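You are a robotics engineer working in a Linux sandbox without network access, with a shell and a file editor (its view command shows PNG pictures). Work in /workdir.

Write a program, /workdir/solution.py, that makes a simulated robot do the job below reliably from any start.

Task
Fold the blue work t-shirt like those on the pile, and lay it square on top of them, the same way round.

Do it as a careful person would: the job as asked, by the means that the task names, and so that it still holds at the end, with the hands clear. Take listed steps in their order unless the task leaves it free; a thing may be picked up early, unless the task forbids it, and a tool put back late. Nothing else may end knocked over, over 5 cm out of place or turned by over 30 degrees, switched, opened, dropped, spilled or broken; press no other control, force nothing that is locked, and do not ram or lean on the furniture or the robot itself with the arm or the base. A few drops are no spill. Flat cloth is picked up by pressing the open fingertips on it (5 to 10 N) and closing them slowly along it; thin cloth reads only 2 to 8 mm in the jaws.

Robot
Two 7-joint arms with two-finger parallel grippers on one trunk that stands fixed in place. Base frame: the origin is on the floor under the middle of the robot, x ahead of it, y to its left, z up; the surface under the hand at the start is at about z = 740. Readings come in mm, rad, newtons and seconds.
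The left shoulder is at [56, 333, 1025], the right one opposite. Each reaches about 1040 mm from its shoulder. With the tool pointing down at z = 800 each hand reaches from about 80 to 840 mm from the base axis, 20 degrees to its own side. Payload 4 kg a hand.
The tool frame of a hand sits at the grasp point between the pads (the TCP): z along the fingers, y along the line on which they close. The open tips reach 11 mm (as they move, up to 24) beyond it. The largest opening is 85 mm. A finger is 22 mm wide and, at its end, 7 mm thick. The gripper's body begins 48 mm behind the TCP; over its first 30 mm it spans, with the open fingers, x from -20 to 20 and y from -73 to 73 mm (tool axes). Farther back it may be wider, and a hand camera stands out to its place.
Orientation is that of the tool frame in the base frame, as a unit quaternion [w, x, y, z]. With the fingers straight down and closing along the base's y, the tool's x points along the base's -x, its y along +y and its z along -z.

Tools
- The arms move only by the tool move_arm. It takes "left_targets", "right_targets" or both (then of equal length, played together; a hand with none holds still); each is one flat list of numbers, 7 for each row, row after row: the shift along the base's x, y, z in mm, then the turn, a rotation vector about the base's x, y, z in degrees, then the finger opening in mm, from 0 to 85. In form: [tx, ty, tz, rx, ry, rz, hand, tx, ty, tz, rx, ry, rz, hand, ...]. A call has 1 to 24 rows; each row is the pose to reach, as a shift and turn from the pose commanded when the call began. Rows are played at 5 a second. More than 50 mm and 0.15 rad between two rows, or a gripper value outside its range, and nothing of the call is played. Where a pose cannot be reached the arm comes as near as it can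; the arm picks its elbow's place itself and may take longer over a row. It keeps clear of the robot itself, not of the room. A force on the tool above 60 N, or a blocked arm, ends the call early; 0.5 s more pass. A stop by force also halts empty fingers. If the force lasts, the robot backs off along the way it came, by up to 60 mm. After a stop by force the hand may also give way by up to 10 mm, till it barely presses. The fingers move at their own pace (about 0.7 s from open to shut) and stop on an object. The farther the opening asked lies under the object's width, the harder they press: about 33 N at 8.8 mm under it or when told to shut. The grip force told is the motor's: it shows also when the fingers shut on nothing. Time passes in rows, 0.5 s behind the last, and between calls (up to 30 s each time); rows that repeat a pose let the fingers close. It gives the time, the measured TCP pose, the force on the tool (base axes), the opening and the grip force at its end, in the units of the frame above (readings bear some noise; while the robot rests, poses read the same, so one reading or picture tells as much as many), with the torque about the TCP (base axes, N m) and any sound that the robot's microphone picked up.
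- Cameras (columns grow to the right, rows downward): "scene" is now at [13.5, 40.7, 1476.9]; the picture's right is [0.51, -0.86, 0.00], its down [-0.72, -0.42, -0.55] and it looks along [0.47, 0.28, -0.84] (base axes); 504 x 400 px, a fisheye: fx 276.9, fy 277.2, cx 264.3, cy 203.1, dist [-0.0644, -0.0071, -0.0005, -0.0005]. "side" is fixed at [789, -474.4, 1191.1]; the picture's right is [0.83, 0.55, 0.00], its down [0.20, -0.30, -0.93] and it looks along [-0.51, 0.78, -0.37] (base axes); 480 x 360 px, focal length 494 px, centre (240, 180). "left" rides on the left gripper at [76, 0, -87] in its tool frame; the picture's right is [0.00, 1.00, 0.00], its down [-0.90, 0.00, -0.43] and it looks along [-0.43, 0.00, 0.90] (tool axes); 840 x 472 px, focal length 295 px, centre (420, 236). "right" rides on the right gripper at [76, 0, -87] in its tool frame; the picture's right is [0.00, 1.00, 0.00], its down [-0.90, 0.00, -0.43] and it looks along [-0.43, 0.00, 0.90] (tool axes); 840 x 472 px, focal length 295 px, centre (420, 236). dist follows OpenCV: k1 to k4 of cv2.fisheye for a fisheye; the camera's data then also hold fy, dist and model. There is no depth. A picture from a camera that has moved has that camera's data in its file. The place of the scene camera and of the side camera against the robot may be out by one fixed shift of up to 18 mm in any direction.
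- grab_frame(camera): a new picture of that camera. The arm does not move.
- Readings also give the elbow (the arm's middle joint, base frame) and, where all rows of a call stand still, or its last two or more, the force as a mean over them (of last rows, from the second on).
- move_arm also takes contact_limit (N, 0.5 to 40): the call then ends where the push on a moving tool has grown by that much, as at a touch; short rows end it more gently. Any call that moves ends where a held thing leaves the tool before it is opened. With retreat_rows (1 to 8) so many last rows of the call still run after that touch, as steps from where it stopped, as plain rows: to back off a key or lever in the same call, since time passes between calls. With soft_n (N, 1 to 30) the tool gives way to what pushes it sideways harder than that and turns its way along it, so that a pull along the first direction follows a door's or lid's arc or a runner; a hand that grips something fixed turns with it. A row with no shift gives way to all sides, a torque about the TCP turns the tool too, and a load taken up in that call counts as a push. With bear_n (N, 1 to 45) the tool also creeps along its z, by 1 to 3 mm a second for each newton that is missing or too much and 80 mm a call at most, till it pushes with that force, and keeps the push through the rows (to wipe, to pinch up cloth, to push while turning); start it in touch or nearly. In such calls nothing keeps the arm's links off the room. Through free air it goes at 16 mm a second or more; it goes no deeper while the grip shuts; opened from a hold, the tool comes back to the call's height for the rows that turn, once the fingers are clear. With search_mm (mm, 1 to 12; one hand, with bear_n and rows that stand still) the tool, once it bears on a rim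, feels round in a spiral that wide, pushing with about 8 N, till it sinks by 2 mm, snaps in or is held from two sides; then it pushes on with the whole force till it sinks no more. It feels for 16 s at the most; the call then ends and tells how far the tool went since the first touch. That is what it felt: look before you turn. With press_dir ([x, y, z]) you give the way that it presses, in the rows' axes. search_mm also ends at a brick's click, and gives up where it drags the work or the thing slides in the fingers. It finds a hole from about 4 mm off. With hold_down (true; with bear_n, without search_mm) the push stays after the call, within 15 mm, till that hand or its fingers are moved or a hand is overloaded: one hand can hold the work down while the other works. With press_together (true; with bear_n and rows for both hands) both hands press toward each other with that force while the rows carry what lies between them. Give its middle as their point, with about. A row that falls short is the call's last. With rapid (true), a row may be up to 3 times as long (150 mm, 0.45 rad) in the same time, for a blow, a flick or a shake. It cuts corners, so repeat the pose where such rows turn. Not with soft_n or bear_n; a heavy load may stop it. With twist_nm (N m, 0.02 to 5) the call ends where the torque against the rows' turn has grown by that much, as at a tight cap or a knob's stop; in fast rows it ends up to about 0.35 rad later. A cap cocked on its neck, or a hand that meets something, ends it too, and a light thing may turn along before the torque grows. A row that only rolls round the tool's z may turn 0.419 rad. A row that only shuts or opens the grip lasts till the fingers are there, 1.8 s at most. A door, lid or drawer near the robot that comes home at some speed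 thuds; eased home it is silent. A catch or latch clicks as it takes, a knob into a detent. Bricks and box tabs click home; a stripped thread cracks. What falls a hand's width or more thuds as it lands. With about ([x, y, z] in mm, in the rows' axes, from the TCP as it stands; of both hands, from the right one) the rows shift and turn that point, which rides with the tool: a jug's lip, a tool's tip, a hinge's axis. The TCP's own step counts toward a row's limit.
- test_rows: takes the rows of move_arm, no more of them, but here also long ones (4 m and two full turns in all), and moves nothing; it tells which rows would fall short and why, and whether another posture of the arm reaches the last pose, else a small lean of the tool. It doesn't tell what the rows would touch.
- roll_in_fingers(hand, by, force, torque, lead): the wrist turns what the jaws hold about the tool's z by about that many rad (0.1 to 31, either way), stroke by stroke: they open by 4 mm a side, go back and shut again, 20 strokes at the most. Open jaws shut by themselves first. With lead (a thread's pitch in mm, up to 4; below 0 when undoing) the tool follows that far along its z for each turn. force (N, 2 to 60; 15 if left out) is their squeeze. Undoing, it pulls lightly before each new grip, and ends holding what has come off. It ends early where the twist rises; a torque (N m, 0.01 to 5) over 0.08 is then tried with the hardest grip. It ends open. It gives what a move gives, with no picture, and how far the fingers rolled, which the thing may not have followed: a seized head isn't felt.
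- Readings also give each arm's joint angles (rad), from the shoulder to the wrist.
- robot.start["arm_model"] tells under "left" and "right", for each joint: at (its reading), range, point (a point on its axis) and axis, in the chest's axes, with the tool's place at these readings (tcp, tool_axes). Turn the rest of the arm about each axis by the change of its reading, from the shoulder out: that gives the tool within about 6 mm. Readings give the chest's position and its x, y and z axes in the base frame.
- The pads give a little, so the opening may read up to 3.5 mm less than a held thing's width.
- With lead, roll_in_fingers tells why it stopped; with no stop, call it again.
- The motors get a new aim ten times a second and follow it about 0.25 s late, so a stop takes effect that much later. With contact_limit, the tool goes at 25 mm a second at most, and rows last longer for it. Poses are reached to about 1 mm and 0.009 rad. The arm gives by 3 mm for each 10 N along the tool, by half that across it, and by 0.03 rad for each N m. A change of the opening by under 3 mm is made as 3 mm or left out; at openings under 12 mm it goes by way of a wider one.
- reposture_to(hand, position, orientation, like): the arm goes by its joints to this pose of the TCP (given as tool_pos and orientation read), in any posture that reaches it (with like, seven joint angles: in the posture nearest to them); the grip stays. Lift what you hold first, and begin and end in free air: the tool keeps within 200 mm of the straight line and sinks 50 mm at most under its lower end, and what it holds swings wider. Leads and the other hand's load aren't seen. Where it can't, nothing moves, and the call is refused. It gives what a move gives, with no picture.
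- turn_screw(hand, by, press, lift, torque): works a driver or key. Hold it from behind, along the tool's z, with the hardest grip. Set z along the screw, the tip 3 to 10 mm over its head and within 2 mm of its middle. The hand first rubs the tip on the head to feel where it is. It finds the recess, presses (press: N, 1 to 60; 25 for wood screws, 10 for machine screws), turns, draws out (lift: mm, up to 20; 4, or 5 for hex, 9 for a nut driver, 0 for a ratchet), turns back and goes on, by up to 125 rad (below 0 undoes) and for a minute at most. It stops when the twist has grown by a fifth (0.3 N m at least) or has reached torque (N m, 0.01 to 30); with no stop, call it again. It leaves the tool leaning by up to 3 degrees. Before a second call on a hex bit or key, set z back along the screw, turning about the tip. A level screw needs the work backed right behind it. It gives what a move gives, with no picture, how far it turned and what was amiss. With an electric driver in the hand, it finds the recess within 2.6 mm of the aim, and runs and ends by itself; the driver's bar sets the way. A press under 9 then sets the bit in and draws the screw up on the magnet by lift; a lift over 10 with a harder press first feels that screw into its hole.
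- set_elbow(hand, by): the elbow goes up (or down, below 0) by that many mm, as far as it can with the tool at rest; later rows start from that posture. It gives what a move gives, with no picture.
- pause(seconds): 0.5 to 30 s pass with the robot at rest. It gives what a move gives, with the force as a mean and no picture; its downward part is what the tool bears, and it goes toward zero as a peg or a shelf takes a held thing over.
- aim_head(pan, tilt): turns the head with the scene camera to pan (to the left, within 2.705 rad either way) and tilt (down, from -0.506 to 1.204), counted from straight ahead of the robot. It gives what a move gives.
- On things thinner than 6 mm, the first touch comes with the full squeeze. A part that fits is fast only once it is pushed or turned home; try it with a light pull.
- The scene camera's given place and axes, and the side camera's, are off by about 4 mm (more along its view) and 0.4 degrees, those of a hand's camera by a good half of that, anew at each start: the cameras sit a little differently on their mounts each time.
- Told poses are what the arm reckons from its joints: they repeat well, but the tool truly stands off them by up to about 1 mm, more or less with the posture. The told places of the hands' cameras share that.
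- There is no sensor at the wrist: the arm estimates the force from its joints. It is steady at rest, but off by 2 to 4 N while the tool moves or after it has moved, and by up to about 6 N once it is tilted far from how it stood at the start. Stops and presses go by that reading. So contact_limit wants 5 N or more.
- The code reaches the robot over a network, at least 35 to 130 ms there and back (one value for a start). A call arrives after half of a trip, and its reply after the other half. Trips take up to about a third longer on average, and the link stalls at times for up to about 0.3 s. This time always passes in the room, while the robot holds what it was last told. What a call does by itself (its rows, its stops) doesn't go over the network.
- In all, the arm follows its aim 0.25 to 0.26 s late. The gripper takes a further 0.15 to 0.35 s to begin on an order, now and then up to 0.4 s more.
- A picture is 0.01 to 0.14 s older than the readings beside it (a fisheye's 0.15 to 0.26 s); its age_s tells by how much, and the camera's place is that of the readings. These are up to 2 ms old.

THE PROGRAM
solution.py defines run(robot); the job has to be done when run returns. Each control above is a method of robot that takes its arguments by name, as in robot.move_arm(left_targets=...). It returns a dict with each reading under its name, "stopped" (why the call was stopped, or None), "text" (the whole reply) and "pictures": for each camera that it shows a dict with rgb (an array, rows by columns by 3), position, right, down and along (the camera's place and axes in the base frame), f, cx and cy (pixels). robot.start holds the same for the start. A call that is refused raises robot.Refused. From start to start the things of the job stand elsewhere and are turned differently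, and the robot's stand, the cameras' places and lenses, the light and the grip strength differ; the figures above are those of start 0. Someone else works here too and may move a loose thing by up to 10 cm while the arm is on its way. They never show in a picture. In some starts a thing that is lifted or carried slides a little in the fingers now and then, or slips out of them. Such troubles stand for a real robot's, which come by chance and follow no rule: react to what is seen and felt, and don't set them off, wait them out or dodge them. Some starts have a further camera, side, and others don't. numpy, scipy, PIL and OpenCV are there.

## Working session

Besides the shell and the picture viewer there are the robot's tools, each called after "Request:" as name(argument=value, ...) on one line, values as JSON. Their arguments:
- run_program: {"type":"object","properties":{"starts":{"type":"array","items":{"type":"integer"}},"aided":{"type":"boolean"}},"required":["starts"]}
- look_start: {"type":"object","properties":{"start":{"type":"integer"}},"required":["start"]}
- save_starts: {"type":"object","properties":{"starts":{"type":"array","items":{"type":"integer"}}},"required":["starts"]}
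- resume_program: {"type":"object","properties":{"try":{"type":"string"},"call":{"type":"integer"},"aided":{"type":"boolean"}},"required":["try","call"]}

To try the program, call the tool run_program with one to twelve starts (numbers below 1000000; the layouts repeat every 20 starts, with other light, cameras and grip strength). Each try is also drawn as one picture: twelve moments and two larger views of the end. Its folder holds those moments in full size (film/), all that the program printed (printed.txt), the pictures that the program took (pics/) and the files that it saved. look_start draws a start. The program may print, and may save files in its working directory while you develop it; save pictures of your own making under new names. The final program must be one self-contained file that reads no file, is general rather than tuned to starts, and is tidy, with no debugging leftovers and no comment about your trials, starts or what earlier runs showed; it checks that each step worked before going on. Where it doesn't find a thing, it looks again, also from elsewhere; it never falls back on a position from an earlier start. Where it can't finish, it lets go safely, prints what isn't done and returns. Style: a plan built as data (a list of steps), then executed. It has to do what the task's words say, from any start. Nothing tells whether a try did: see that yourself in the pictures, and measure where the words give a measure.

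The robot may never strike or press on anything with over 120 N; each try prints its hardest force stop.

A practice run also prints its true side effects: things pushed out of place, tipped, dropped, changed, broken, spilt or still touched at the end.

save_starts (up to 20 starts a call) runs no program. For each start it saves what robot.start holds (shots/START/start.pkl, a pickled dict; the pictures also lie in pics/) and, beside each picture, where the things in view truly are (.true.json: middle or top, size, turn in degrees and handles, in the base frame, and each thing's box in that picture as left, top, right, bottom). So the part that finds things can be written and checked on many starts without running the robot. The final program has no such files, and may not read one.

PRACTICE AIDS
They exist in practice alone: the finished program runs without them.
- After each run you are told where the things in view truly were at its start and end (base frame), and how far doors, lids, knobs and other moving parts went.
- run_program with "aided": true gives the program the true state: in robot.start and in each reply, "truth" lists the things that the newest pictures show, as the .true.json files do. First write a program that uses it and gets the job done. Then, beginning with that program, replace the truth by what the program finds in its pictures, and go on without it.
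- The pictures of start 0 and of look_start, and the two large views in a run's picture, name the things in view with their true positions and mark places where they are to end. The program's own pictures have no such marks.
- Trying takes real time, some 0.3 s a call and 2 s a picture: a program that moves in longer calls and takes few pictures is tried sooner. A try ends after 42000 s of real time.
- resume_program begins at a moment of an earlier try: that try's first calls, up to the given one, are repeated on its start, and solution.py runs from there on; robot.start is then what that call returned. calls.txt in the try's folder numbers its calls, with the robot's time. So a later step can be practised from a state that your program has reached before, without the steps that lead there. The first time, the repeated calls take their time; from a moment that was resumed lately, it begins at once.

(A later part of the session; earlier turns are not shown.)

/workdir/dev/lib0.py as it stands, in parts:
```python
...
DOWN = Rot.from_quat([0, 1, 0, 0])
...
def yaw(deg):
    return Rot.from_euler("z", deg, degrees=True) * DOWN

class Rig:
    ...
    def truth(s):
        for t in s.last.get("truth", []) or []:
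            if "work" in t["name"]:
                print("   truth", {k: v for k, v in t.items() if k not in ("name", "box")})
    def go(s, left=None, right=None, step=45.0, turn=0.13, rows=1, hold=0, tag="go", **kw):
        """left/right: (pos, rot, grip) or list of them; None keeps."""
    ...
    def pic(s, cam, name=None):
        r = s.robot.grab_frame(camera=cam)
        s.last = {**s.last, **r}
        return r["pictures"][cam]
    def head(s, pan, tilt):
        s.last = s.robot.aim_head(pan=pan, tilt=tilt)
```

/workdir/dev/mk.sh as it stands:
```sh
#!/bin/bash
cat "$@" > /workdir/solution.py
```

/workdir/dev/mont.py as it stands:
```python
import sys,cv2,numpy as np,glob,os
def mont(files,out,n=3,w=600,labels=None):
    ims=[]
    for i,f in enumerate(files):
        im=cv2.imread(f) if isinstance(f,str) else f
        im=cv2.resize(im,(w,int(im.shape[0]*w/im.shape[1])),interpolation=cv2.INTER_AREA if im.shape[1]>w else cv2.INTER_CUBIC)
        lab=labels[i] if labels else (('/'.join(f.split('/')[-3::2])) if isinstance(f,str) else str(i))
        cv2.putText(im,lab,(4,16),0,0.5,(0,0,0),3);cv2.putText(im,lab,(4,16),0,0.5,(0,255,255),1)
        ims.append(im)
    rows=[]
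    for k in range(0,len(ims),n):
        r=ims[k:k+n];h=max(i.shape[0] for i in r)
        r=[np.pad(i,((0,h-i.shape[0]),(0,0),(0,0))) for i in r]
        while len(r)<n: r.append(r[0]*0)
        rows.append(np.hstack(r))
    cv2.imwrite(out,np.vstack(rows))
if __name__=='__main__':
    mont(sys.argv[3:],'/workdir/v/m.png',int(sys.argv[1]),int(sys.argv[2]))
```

Request:
run_program(starts=[0,3,12,17], aided=true)

```text
start 0: the program ran to its end; ended at 19 s after 9 calls; force stops 0; side effects: work tee is still touched; picture: runs/003_start0/film.png
truly, at the start (base frame, mm): blue work t-shirt middle [571.0, 43.0, 777.0], its own corners (two of the hem, then the upper outer ends) [[466.0, 22.0, 742.0], [571.0, 77.0, 742.0], [502.0, 172.0, 741.0], [513.0, -3.0, 741.0]], the middle of its top edge [696.0, 124.0, 742.0], 14% lying open; folded blue t-shirt middle [481.0, -352.0, 769.0], turned -89.0 degrees; folded blue t-shirt middle [498.0, -347.0, 749.0], turned -91.0 degrees; red towel middle [482.0, 597.0, 767.0], its own corners [[453.0, 618.0, 745.0], [409.0, 495.0, 745.0], [559.0, 553.0, 768.0], [577.0, 715.0, 741.0]], 25% lying open; brush pot middle [636.0, 495.0, 765.0], turned -90.0 degrees; steel tray middle [447.0, 587.0, 752.0], turned -90.0 degrees
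truly, at the end (base frame, mm): blue work t-shirt middle [529.0, -24.0, 1297.0], its own corners (two of the hem, then the upper outer ends) [[439.0, -28.0, 947.0], [535.0, -18.0, 1156.0], [517.0, -10.0, 1671.0], [593.0, -14.0, 1031.0]], the middle of its top edge [485.0, 36.0, 1365.0], 7% lying open; folded blue t-shirt middle [481.0, -352.0, 769.0], turned -89.0 degrees; folded blue t-shirt middle [498.0, -347.0, 749.0], turned -91.0 degrees
[go] real 2 t 3.5 stop None | l [506.2, 163.3, 880.0] F [-0.6, 0.1, -1.5] w 49.6 g 0.0 | r [438.1, -140.0, 1084.0] F [-0.3, -0.4, 1.4] w 85.3 g 0.0
[go] real 9 t 4.9 stop None | l [506.7, 163.3, 774.6] F [-0.2, 0.4, -1.1] w 49.6 g 0.1 | r [438.1, -139.9, 1084.0] F [-0.7, 0.0, 0.9] w 85.3 g 0.1
[go] real 26 t 6.4 stop stopped in row 1 (left hand): the force on the tool changed by as much as was asked; the commanded pose now lies on the row's line, as far along as the tool got | l [507.6, 162.1, 764.2] F [0.1, -1.8, 1.9] w 49.6 g 0.7 | r [438.0, -140.0, 1084.0] F [-0.4, -0.5, 0.0] w 85.3 g 0.0
[go] real 121 t 13.7 stop None | l [507.4, 160.9, 767.2] F [-1.2, -1.1, 6.2] w 5.6 g 6.4 | r [438.0, -140.0, 1084.0] F [-0.4, -0.5, 0.1] w 85.3 g 0.2
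[go] real 192 t 19.0 stop None | l [498.9, 2.7, 1677.3] F [0.0, -0.4, -3.0] w 5.2 g 5.0 | r [438.1, -139.8, 1083.9] F [0.2, 0.3, 1.0] w 85.3 g 0.0
   truth {'centre': [529.0, -23.0, 1296.0], 'corners': [[439.0, -42.0, 970.0], [550.0, -135.0, 1069.0], [595.0, 23.0, 1123.0], [450.0, 51.0, 1435.0]], 'top_z': 1700.0, 'own_corners': [[439.0, -28.0, 947.0], [534.0, -15.0, 1155.0], [517.0, -10.0, 1671.0], [591.0, -9.0, 1030.0]], 'lies_open': 0.07, 'neck': [483.0, 34.0, 1365.0]}
[pic] real 194 t 19.0 stop None | l [498.9, 2.7, 1677.3] F [0.0, -0.4, -3.0] w 5.2 g 5.0 | r [438.1, -139.8, 1083.9] F [0.2, 0.3, 1.0] w 85.3 g 0.0
taken

start 3: the program ran to its end; ended at 13 s after 9 calls; force stops 0; side effects: work tee is still touched; picture: runs/003_start3/film.png
truly, at the start (base frame, mm): blue work t-shirt middle [559.0, -32.0, 777.0], its own corners (two of the hem, then the upper outer ends) [[462.0, -76.0, 742.0], [552.0, 1.0, 742.0], [463.0, 78.0, 741.0], [512.0, -91.0, 741.0]], the middle of its top edge [663.0, 74.0, 742.0], 14% lying open; brush pot middle [636.0, 395.0, 765.0], turned -90.0 degrees; pot brush middle [734.0, 405.0, 802.0], turned -90.0 degrees; red towel middle [483.0, 497.0, 767.0], its own corners [[453.0, 518.0, 745.0], [409.0, 395.0, 745.0], [559.0, 453.0, 768.0], [577.0, 614.0, 741.0]], 25% lying open; folded blue t-shirt middle [481.0, -452.0, 769.0], turned -89.0 degrees; steel tray middle [447.0, 487.0, 752.0], turned -90.0 degrees; pot strainer middle [620.0, 491.0, 760.0], turned -90.0 degrees; folded blue t-shirt middle [498.0, -447.0, 749.0], turned -91.0 degrees; brush block middle [734.0, 405.0, 753.0], turned -90.0 degrees; dust lid middle [708.0, 487.0, 750.0], turned -90.0 degrees
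truly, at the end (base frame, mm): blue work t-shirt middle [549.0, 47.0, 1449.0], its own corners (two of the hem, then the upper outer ends) [[536.0, -5.0, 1634.0], [493.0, 46.0, 1581.0], [543.0, 68.0, 1211.0], [578.0, 70.0, 1249.0]], the middle of its top edge [664.0, 84.0, 1193.0], 7% lying open; brush pot middle [636.0, 395.0, 765.0], turned -90.0 degrees; red towel middle [483.0, 497.0, 767.0], its own corners [[453.0, 518.0, 745.0], [409.0, 395.0, 745.0], [559.0, 453.0, 768.0], [577.0, 614.0, 741.0]], 25% lying open; steel tray middle [447.0, 487.0, 752.0], turned -90.0 degrees; pot strainer middle [620.0, 491.0, 760.0], turned -90.0 degrees; brush block middle [734.0, 405.0, 753.0], turned -90.0 degrees; dust lid middle [708.0, 487.0, 750.0], turned -90.0 degrees
[go] real 2 t 2.9 stop None | l [500.4, 211.3, 1016.0] F [0.0, 0.2, 0.0] w 85.3 g 0.1 | r [471.3, -71.7, 880.1] F [-0.5, 0.1, 1.8] w 50.5 g 0.0
[go] real 10 t 4.2 stop None | l [500.4, 211.3, 1016.0] F [0.3, 0.1, -0.5] w 85.3 g 0.1 | r [471.1, -71.2, 776.5] F [-1.3, -0.1, 2.5] w 50.5 g 0.1
[go] real 30 t 5.3 stop stopped in row 1 (right hand): the force on the tool changed by as much as was asked; the commanded pose now lies on the row's line, as far along as the tool got | l [500.4, 211.4, 1016.0] F [-0.1, 0.3, -0.4] w 85.3 g 0.2 | r [471.8, -71.2, 772.6] F [0.2, 1.3, 3.7] w 50.5 g 0.2
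[go] real 79 t 7.9 stop None | l [500.4, 211.4, 1016.0] F [-0.2, 0.4, -0.5] w 85.3 g 0.1 | r [471.7, -70.1, 775.8] F [0.5, 1.3, 4.7] w 7.5 g 38.6
[go] real 175 t 12.9 stop None | l [500.5, 211.3, 1016.0] F [0.5, 1.3, 0.2] w 85.3 g 0.0 | r [500.0, -2.6, 1675.9] F [0.7, 1.4, -2.7] w 6.7 g 35.1
   truth {'centre': [549.0, 48.0, 1451.0], 'corners': [[453.0, 58.0, 1197.0], [582.0, -36.0, 1246.0], [673.0, 81.0, 1199.0], [477.0, 94.0, 1356.0]], 'top_z': 1719.0, 'own_corners': [[537.0, -4.0, 1634.0], [493.0, 49.0, 1582.0], [547.0, 67.0, 1214.0], [579.0, 72.0, 1252.0]], 'lies_open': 0.07, 'neck': [665.0, 87.0, 1196.0]}
[pic] real 177 t 12.9 stop None | l [500.5, 211.3, 1016.0] F [0.5, 1.3, 0.2] w 85.3 g 0.0 | r [500.0, -2.6, 1675.9] F [0.7, 1.4, -2.7] w 6.7 g 35.1
taken

start 12: the program ran to its end; ended at 21 s after 9 calls; force stops 0; side effects: work tee is still touched; picture: runs/003_start12/film.png
truly, at the start (base frame, mm): blue work t-shirt middle [497.0, 15.0, 777.0], its own corners (two of the hem, then the upper outer ends) [[391.0, 18.0, 742.0], [505.0, 48.0, 742.0], [459.0, 156.0, 741.0], [430.0, -17.0, 741.0]], the middle of its top edge [637.0, 66.0, 742.0], 14% lying open; red towel middle [482.0, 497.0, 767.0], its own corners [[453.0, 518.0, 745.0], [409.0, 395.0, 745.0], [559.0, 453.0, 768.0], [577.0, 615.0, 741.0]], 25% lying open; brush pot middle [636.0, 395.0, 765.0], turned -90.0 degrees; steel tray middle [447.0, 487.0, 752.0], turned -90.0 degrees
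truly, at the end (base frame, mm): blue work t-shirt middle [527.0, -22.0, 1316.0], its own corners (two of the hem, then the upper outer ends) [[457.0, -86.0, 1007.0], [420.0, -61.0, 1012.0], [481.0, 2.0, 1331.0], [513.0, -90.0, 1332.0]], the middle of its top edge [538.0, -9.0, 1691.0], 8% lying open
[go] real 2 t 4.3 stop None | l [628.4, 62.7, 880.5] F [-0.8, -0.8, -0.9] w 50.1 g 0.0 | r [434.8, -148.5, 1100.9] F [0.1, -0.7, 0.1] w 85.2 g 0.1
[go] real 15 t 6.2 stop None | l [628.1, 62.9, 774.8] F [-0.4, -0.5, 0.6] w 50.1 g 0.7 | r [434.8, -148.5, 1100.9] F [-0.1, -0.3, -0.1] w 85.2 g 0.1
[go] real 34 t 7.7 stop stopped in row 1 (left hand): the force on the tool changed by as much as was asked; the commanded pose now lies on the row's line, as far along as the tool got | l [629.2, 62.7, 767.4] F [-1.9, -2.7, 2.4] w 50.4 g 0.1 | r [434.7, -148.5, 1100.9] F [0.1, -0.5, 0.1] w 85.2 g 0.1
[go] real 135 t 14.8 stop None | l [629.9, 61.1, 770.2] F [-1.8, -3.0, 6.0] w 6.0 g 5.9 | r [434.7, -148.5, 1100.9] F [0.1, -0.6, 0.1] w 85.2 g 0.1
[go] real 205 t 20.9 stop None | l [498.8, 1.3, 1675.5] F [-0.4, 0.0, -2.0] w 3.2 g 23.9 | r [434.8, -148.5, 1100.9] F [0.7, -0.3, -0.6] w 85.2 g 0.1
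   truth {'centre': [527.0, -22.0, 1316.0], 'corners': [[415.0, -46.0, 1004.0], [503.0, -121.0, 1300.0], [607.0, -27.0, 1011.0], [552.0, 80.0, 1353.0]], 'top_z': 1693.0, 'own_corners': [[455.0, -84.0, 1007.0], [418.0, -57.0, 1012.0], [482.0, 2.0, 1332.0], [512.0, -91.0, 1332.0]], 'lies_open': 0.08, 'neck': [538.0, -10.0, 1691.0]}
[pic] real 208 t 20.9 stop None | l [498.8, 1.3, 1675.5] F [-0.4, 0.0, -2.0] w 3.2 g 23.9 | r [434.8, -148.5, 1100.9] F [0.7, -0.3, -0.6] w 85.2 g 0.1
taken

start 17: the program ran to its end; ended at 21 s after 9 calls; force stops 0; side effects: work tee is still touched; picture: runs/003_start17/film.png
truly, at the start (base frame, mm): blue work t-shirt middle [537.0, 92.0, 777.0], its own corners (two of the hem, then the upper outer ends) [[431.0, 79.0, 742.0], [541.0, 125.0, 742.0], [480.0, 226.0, 741.0], [475.0, 50.0, 741.0]], the middle of its top edge [668.0, 161.0, 742.0], 14% lying open; folded blue t-shirt middle [481.0, -352.0, 769.0], turned -89.0 degrees; folded blue t-shirt middle [498.0, -347.0, 749.0], turned -91.0 degrees; brush pot middle [636.0, 495.0, 765.0], turned -90.0 degrees; pot brush middle [734.0, 505.0, 802.0], turned -90.0 degrees; red towel middle [482.0, 597.0, 767.0], its own corners [[453.0, 618.0, 745.0], [409.0, 495.0, 745.0], [559.0, 553.0, 768.0], [577.0, 715.0, 741.0]], 25% lying open; steel tray middle [447.0, 587.0, 752.0], turned -90.0 degrees
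truly, at the end (base frame, mm): blue work t-shirt middle [528.0, 18.0, 1348.0], its own corners (two of the hem, then the upper outer ends) [[506.0, -37.0, 1272.0], [523.0, 93.0, 1032.0], [552.0, 36.0, 1047.0], [469.0, 7.0, 1602.0]], the middle of its top edge [509.0, 47.0, 1312.0], 8% lying open; brush pot middle [636.0, 495.0, 765.0], turned -90.0 degrees; pot brush middle [734.0, 505.0, 802.0], turned -90.0 degrees; red towel middle [482.0, 597.0, 767.0], its own corners [[453.0, 618.0, 745.0], [409.0, 495.0, 745.0], [559.0, 553.0, 768.0], [577.0, 715.0, 741.0]], 25% lying open; steel tray middle [447.0, 587.0, 752.0], turned -90.0 degrees
[go] real 2 t 3.9 stop None | l [474.1, 266.0, 1053.3] F [0.4, -0.1, -0.3] w 85.2 g 0.0 | r [413.2, 14.5, 880.8] F [-0.9, -0.3, 0.2] w 50.4 g 0.0
[go] real 7 t 5.5 stop None | l [474.0, 266.0, 1053.3] F [0.4, -0.2, -0.2] w 85.2 g 0.1 | r [413.7, 14.7, 775.6] F [-0.2, 0.6, -1.5] w 50.4 g 0.0
[go] real 21 t 7.0 stop stopped in row 1 (right hand): the force on the tool changed by as much as was asked; the commanded pose now lies on the row's line, as far along as the tool got | l [474.0, 266.0, 1053.3] F [0.4, -0.1, -0.4] w 85.2 g 0.1 | r [413.9, 15.2, 762.7] F [0.2, 0.6, -0.9] w 50.4 g 0.1
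[go] real 143 t 15.0 stop None | l [473.9, 266.1, 1053.3] F [0.4, 0.0, -0.4] w 85.2 g 0.1 | r [415.3, 17.4, 765.6] F [-0.8, 1.8, 6.1] w 4.4 g 4.5
[go] real 214 t 20.9 stop None | l [474.1, 266.0, 1053.3] F [1.2, 0.4, -0.5] w 85.2 g 0.0 | r [498.7, -2.2, 1673.7] F [4.3, 0.3, -4.9] w 4.4 g 3.5
   truth {'centre': [528.0, 18.0, 1348.0], 'corners': [[382.0, -1.0, 1238.0], [545.0, -69.0, 1122.0], [664.0, 35.0, 1146.0], [550.0, 106.0, 1058.0]], 'top_z': 1693.0, 'own_corners': [[506.0, -37.0, 1271.0], [522.0, 92.0, 1031.0], [548.0, 37.0, 1046.0], [468.0, 5.0, 1603.0]], 'lies_open': 0.08, 'neck': [510.0, 47.0, 1312.0]}
[pic] real 219 t 20.9 stop None | l [474.1, 266.0, 1053.3] F [1.2, 0.4, -0.5] w 85.2 g 0.0 | r [498.7, -2.2, 1673.7] F [4.3, 0.3, -4.9] w 4.4 g 3.5
taken
```

```bash
cd /workdir; ls runs
```

```text
002_start0
003_start0
003_start12
003_start17
003_start3
```

```bash
cd /workdir; ls runs/003_start0/pics; python3 dev/mont.py 4 500 runs/003_start{0,3,12,17}/pics/0[01][1-9]_scene.png runs/003_start{0,3,12,17}/pics/003_{left,right}.png 2>&1 | tail -1;  ls runs/003_start*/pics/*.png | grep -v 000_
```

```text
000_left.json
000_left.png
000_right.json
000_right.png
000_scene.json
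000_scene.png
000_side.json
000_side.png
003_left.json
003_left.png
011_scene.json
011_scene.png
012_side.json
012_side.png
AttributeError: 'NoneType' object has no attribute 'shape'
runs/003_start0/pics/003_left.png
runs/003_start0/pics/011_scene.png
runs/003_start0/pics/012_side.png
runs/003_start12/pics/003_left.png
runs/003_start12/pics/011_scene.png
runs/003_start12/pics/012_side.png
runs/003_start17/pics/003_right.png
runs/003_start17/pics/011_scene.png
runs/003_start17/pics/012_side.png
runs/003_start3/pics/003_right.png
runs/003_start3/pics/010_scene.png
runs/003_start3/pics/011_side.png
```

```bash
cd /workdir; python3 dev/mont.py 4 500 $(ls runs/003_start*/pics/*_scene.png | grep -v 000_) $(ls runs/003_start*/pics/*_side.png | grep -v 000_) runs/003_start*/pics/003_*.png
```

```text
(no output)
```

View /workdir/v/m.png

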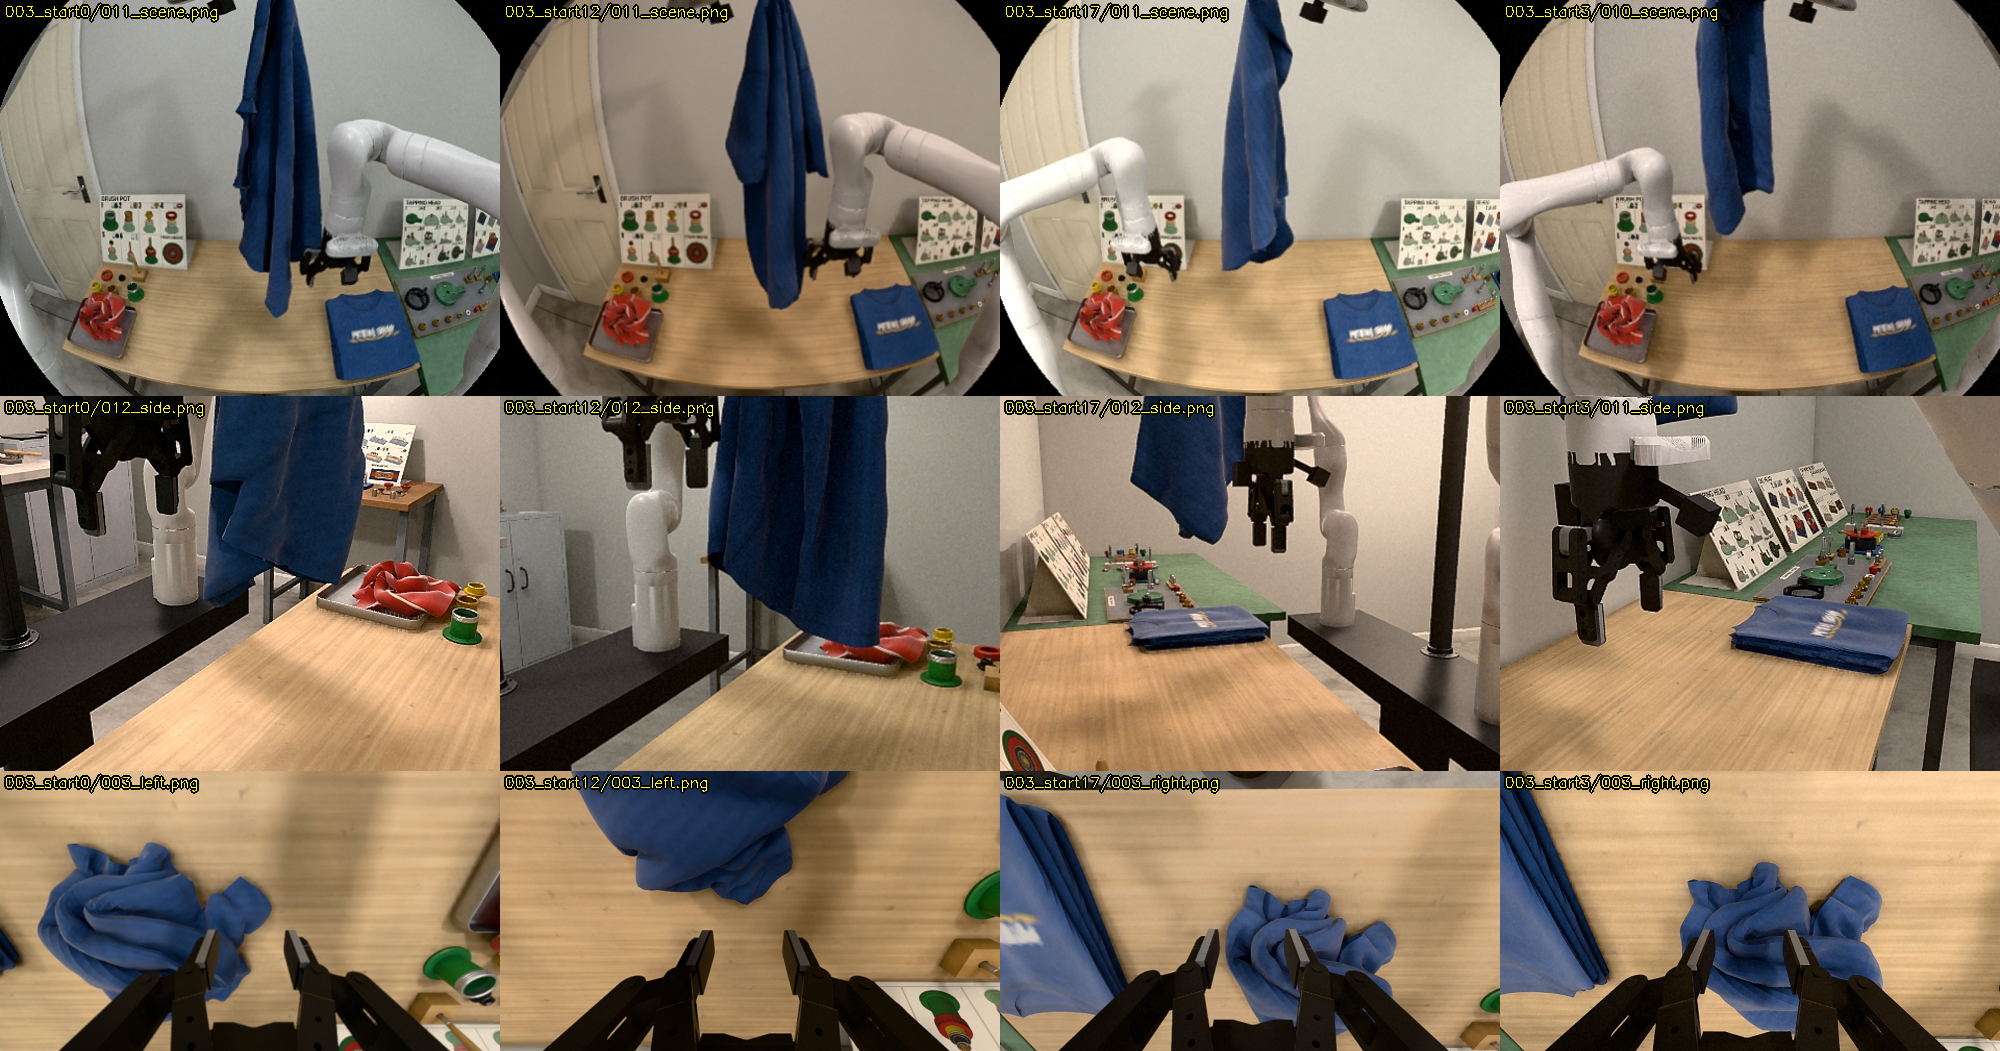

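```bash
cd /workdir/dev; cat > geo.py <<'EOF'
import json,cv2,numpy as np,pickle
def load(png):
    c=json.load(open(png[:-4]+'.json'))
    for k in ('position','right','down','along'): c[k]=np.array(c[k],float)
    c['rgb']=cv2.imread(png)[:,:,::-1].copy()
    return c
def project(c,P):
    d=np.asarray(P,float)-c['position']
    x,y,z=d@c['right'],d@c['down'],d@c['along']
    if c.get('model')=='fisheye':
        r=np.hypot(x,y)+1e-9;th=np.arctan2(r,z);k=c['dist']
        td=th*(1+k[0]*th**2+k[1]*th**4+k[2]*th**6+k[3]*th**8)
        return np.stack([c['cx']+c['f']*td*x/r,c['cy']+c['fy']*td*y/r],-1)
    z=np.maximum(z,1e-3)
    return np.stack([c['cx']+c['f']*x/z,c['cy']+c['f']*y/z],-1)
def ortho(c,x0,x1,y0,y1,z=742,res=1.0):
    xs=np.arange(x1,x0,-res);ys=np.arange(y1,y0,-res)
    X,Y=np.meshgrid(xs,ys,indexing='ij')
    uv=project(c,np.stack([X,Y,X*0+z],-1)).astype(np.float32)
    return cv2.remap(c['rgb'],uv[...,0],uv[...,1],cv2.INTER_CUBIC)
def grid(im,x0,x1,y0,y1,res=1.0,step=100):
    im=np.ascontiguousarray(im[:,:,::-1]);o=im.copy()
    for x in range(int(np.ceil(x0/step))*step,int(x1),step):
        r=int((x1-x)/res);cv2.line(o,(0,r),(im.shape[1],r),(255,255,255),1)
    for y in range(int(np.ceil(y0/step))*step,int(y1),step):
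        q=int((y1-y)/res);cv2.line(o,(q,0),(q,im.shape[0]),(255,255,255),1)
    im=cv2.addWeighted(im,0.75,o,0.25,0)
    for x in range(int(np.ceil(x0/step))*step,int(x1),step):
        cv2.putText(im,str(x),(2,int((x1-x)/res)-2),0,0.4,(0,255,255),1)
    for y in range(int(np.ceil(y0/step))*step,int(y1),step):
        cv2.putText(im,str(y),(int((y1-y)/res)+2,im.shape[0]-4),0,0.4,(0,255,255),1)
    return im
EOF
python3 -c "
from geo import *
c=load('../runs/003_start0/pics/011_scene.png')
b=(100,1000,-650,850)
a=grid(ortho(c,*b),*b)
c=load('../runs/002_start0/pics/003_right.png')
b=(400,750,-150,250)
h=grid(ortho(c,*b,res=0.5,z=750),*b,res=0.5,step=50)
c=load('../shots/0/pics/000_right.png')
b=(250,750,-550,-150)
p=grid(ortho(c,*b,res=500/700,z=779),*b,res=500/700,step=50)
r=np.hstack([h,p]);r=np.pad(r,((0,0),(0,a.shape[1]-r.shape[1]),(0,0)))
cv2.imwrite('../v/m.png',np.vstack([a,r]))
"
```

```text
(no output)
```

View /workdir/v/m.png

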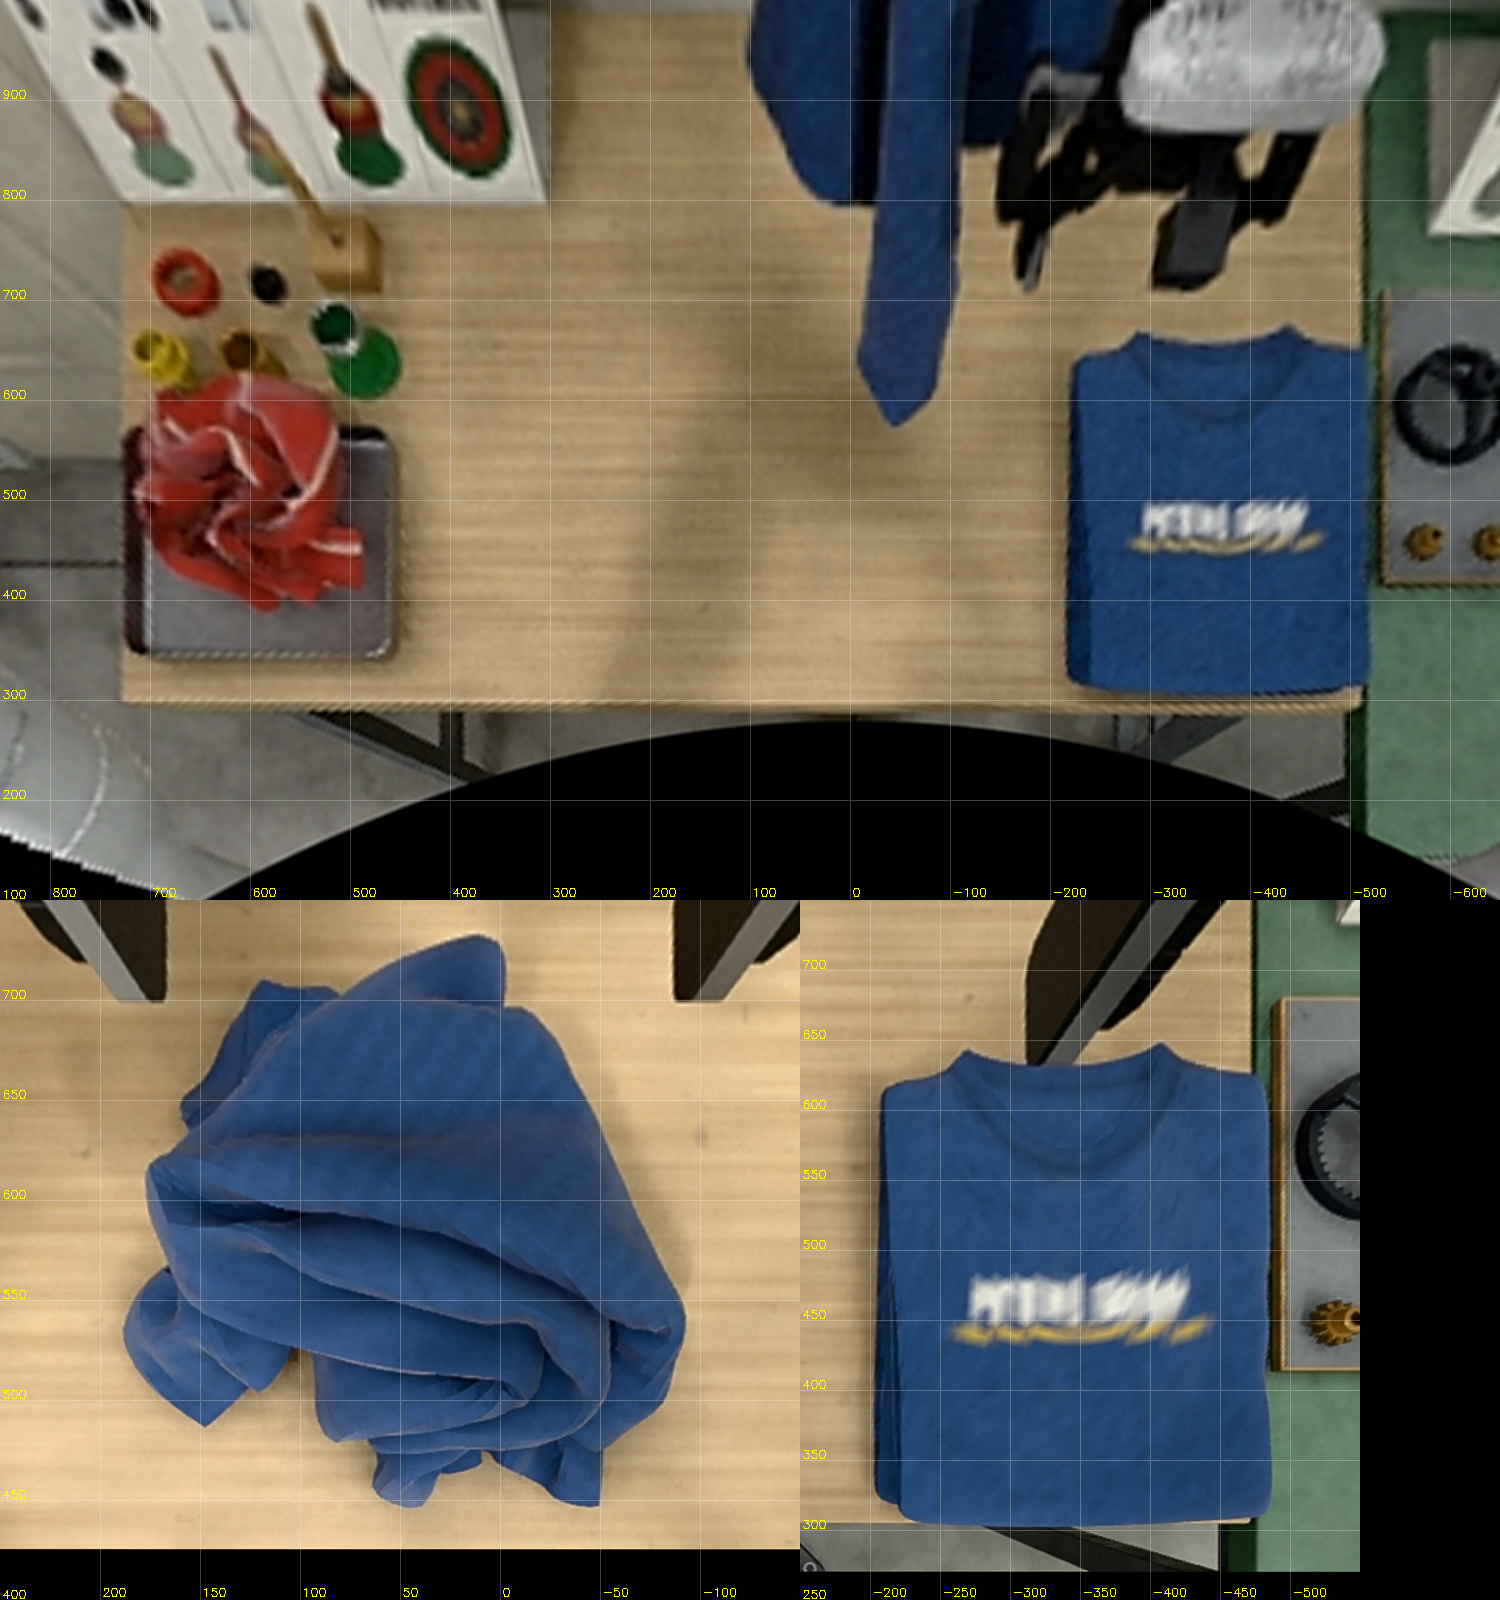

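```bash
cd /workdir/dev; cat >> lib0.py <<'EOF'

LAYOUT = {(571,43):0,(607,-282):1,(539,-83):2,(559,-32):3,(431,-20):4,(483,57):5,(579,-406):6,(539,-268):7,(603,128):8,(423,28):9,(555,-187):10,(570,46):11,(497,15):12,(595,124):13,(448,8):14,(611,-512):15,(532,34):16,(537,92):17,(492,-369):18,(469,-403):19}
OFF = {0:(0,0),1:(0,-400),2:(-50,-150),3:(0,-100),4:(-100,-100),5:(-100,-100),6:(-50,-450),7:(-50,-350),8:(0,0),9:(-100,-100),10:(0,-300),11:(0,0),12:(0,-100),13:(0,0),14:(-100,-100),15:(50,-550),16:(-100,-100),17:(0,0),18:(-100,-400),19:(-100,-450)}

def work(r):
    return [t for t in r["truth"] if "work" in t["name"]][0]

def layout(robot):
    c = work(robot.start)["centre"]
    return LAYOUT[min(LAYOUT, key=lambda k: abs(k[0] - c[0]) + abs(k[1] - c[1]))]

def heap_frame(robot):
    t = work(robot.start)
    A = np.array([[466, 22], [571, 77], [502, 172], [513, -3], [696, 124]], float)
    B = np.array(t["own_corners"] + [t["neck"]])[:, :2]
    a = (A - A.mean(0)) @ [1, 1j]; b = (B - B.mean(0)) @ [1, 1j]
    ang = np.angle((b * a.conj()).sum())
    def f(x, y):
        z = (complex(x, y) - A.mean(0) @ [1, 1j]) * np.exp(1j * ang) + B.mean(0) @ [1, 1j]
        return np.array([z.real, z.imag])
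    return f, np.degrees(ang)

def ori(heading, tilt, spin=0):
    """Tool leaning by tilt toward heading; camera on the upper side when spin = 0."""
    return Rot.from_euler("z", heading, degrees=True) * Rot.from_euler("y", -tilt, degrees=True) * yaw(-180 + spin)

def P(xy, z):
    return np.array([xy[0], xy[1], z], float)
EOF
cat > e3.py <<'EOF'

def run(robot):
    g = Rig(robot)
    k = layout(robot)
    f, ang = heap_frame(robot)
    dx, dy = OFF[k]
    if k == 3:
        g.head(-0.5, 0.9)
        g.go(right=([490 + dx, -170 + dy, 850], DOWN, 0))
        g.go(right=([490 + dx, -170 + dy, 772], DOWN, 0))
        g.go(right=([490 + dx, -240 + dy, 772], DOWN, 0), contact_limit=15)
        g.pic("scene"); print(g.last["truth"])
        g.go(right=([490 + dx, -150 + dy, 850], DOWN, 0))
        g.go(right=([480 + dx, -350 + dy, 850], DOWN, 0))
        g.go(right=([480 + dx, -350 + dy, 770], DOWN, 0), contact_limit=8)
        g.go(right=([480 + dx, -300 + dy, g.pos["right"][2]], DOWN, 0), bear_n=10, step=10)
        g.go(right=([480 + dx, -350 + dy, 1000], DOWN, 85))
        g.pic("right"); g.pic("scene"); print(g.last["truth"])
        g.go(right=([380 + dx, -250 + dy, 1050], DOWN, 85))
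        g.pic("right")
        g.go(right=([500 + dx, -100 + dy, 850], DOWN, 40))
        g.go(right=([500 + dx, -100 + dy, 745], DOWN, 40), contact_limit=6)
        return
    a, b = f(515, 165), f(458, -38)
    g.head(0, 0.55)
    spin = {0: 0, 8: 90, 11: 0, 13: 90, 17: 0, 12: 0, 4: 90}[k]
    R = ori(0, 0, spin)
    g.go(left=(P(a, 950), ori(0, 0, 90), 40), right=(P(b, 950), ori(0, 0, 90), 40), turn=0.14)
    g.go(left=(P(a, 800), R, 40), right=(P(b, 800), R, 40), turn=0.14)
    g.go(left=(P(a, 766), R, 40), right=(P(b, 766), R, 40))
    g.go(left=(None, None, 0), right=(None, None, 0), bear_n=6)
    w = {0: 300, 8: 300, 11: 320, 13: 320, 17: 335, 12: 310, 4: 310}[k]
    yc = 120 + dy
    R1 = ori(0, 60, spin * 0)
    g.go(left=[(P(a, 950), R, 0), ([480, yc + w - 60, 1250], ori(0, 40, spin / 3), 0), ([480, yc + w, 1480], R1, 0)],
         right=[(P(b, 950), R, 0), ([480, yc - w + 60, 1250], ori(0, 40, spin / 3), 0), ([480, yc - w, 1480], R1, 0)])
    g.pic("scene"); g.truth(); g.pic("side")
    x0 = 300 + dx
    g.go(left=[([x0 - 20, yc + w, 1450], ori(0, 45), 0), ([x0 + 10, yc + w, 1200], ori(0, 20), 0), ([x0 + 300, yc + w - 60, 900], ori(0, 30), 0), ([x0 + 520, yc + w - 120, 790], ori(0, 45), 0)],
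         right=[([x0 - 20, yc - w, 1450], ori(0, 45), 0), ([x0 + 10, yc - w, 1200], ori(0, 20), 0), ([x0 + 300, yc - w - 60, 900], ori(0, 30), 0), ([x0 + 520, yc - w - 120, 790], ori(0, 45), 0)])
    g.go(left=(None, None, 40), right=(None, None, 40))
    g.go(left=([x0 + 300, 500, 1100], ori(0, 20), 40), right=([x0 + 300, -450, 1100], ori(0, 20), 40))
    g.head(0.1, 0.95)
    g.pic("scene"); g.truth(); g.pic("side"); g.pic("left"); g.pic("right")
EOF
./mk.sh lib0.py e3.py
```

```text
(no output)
```

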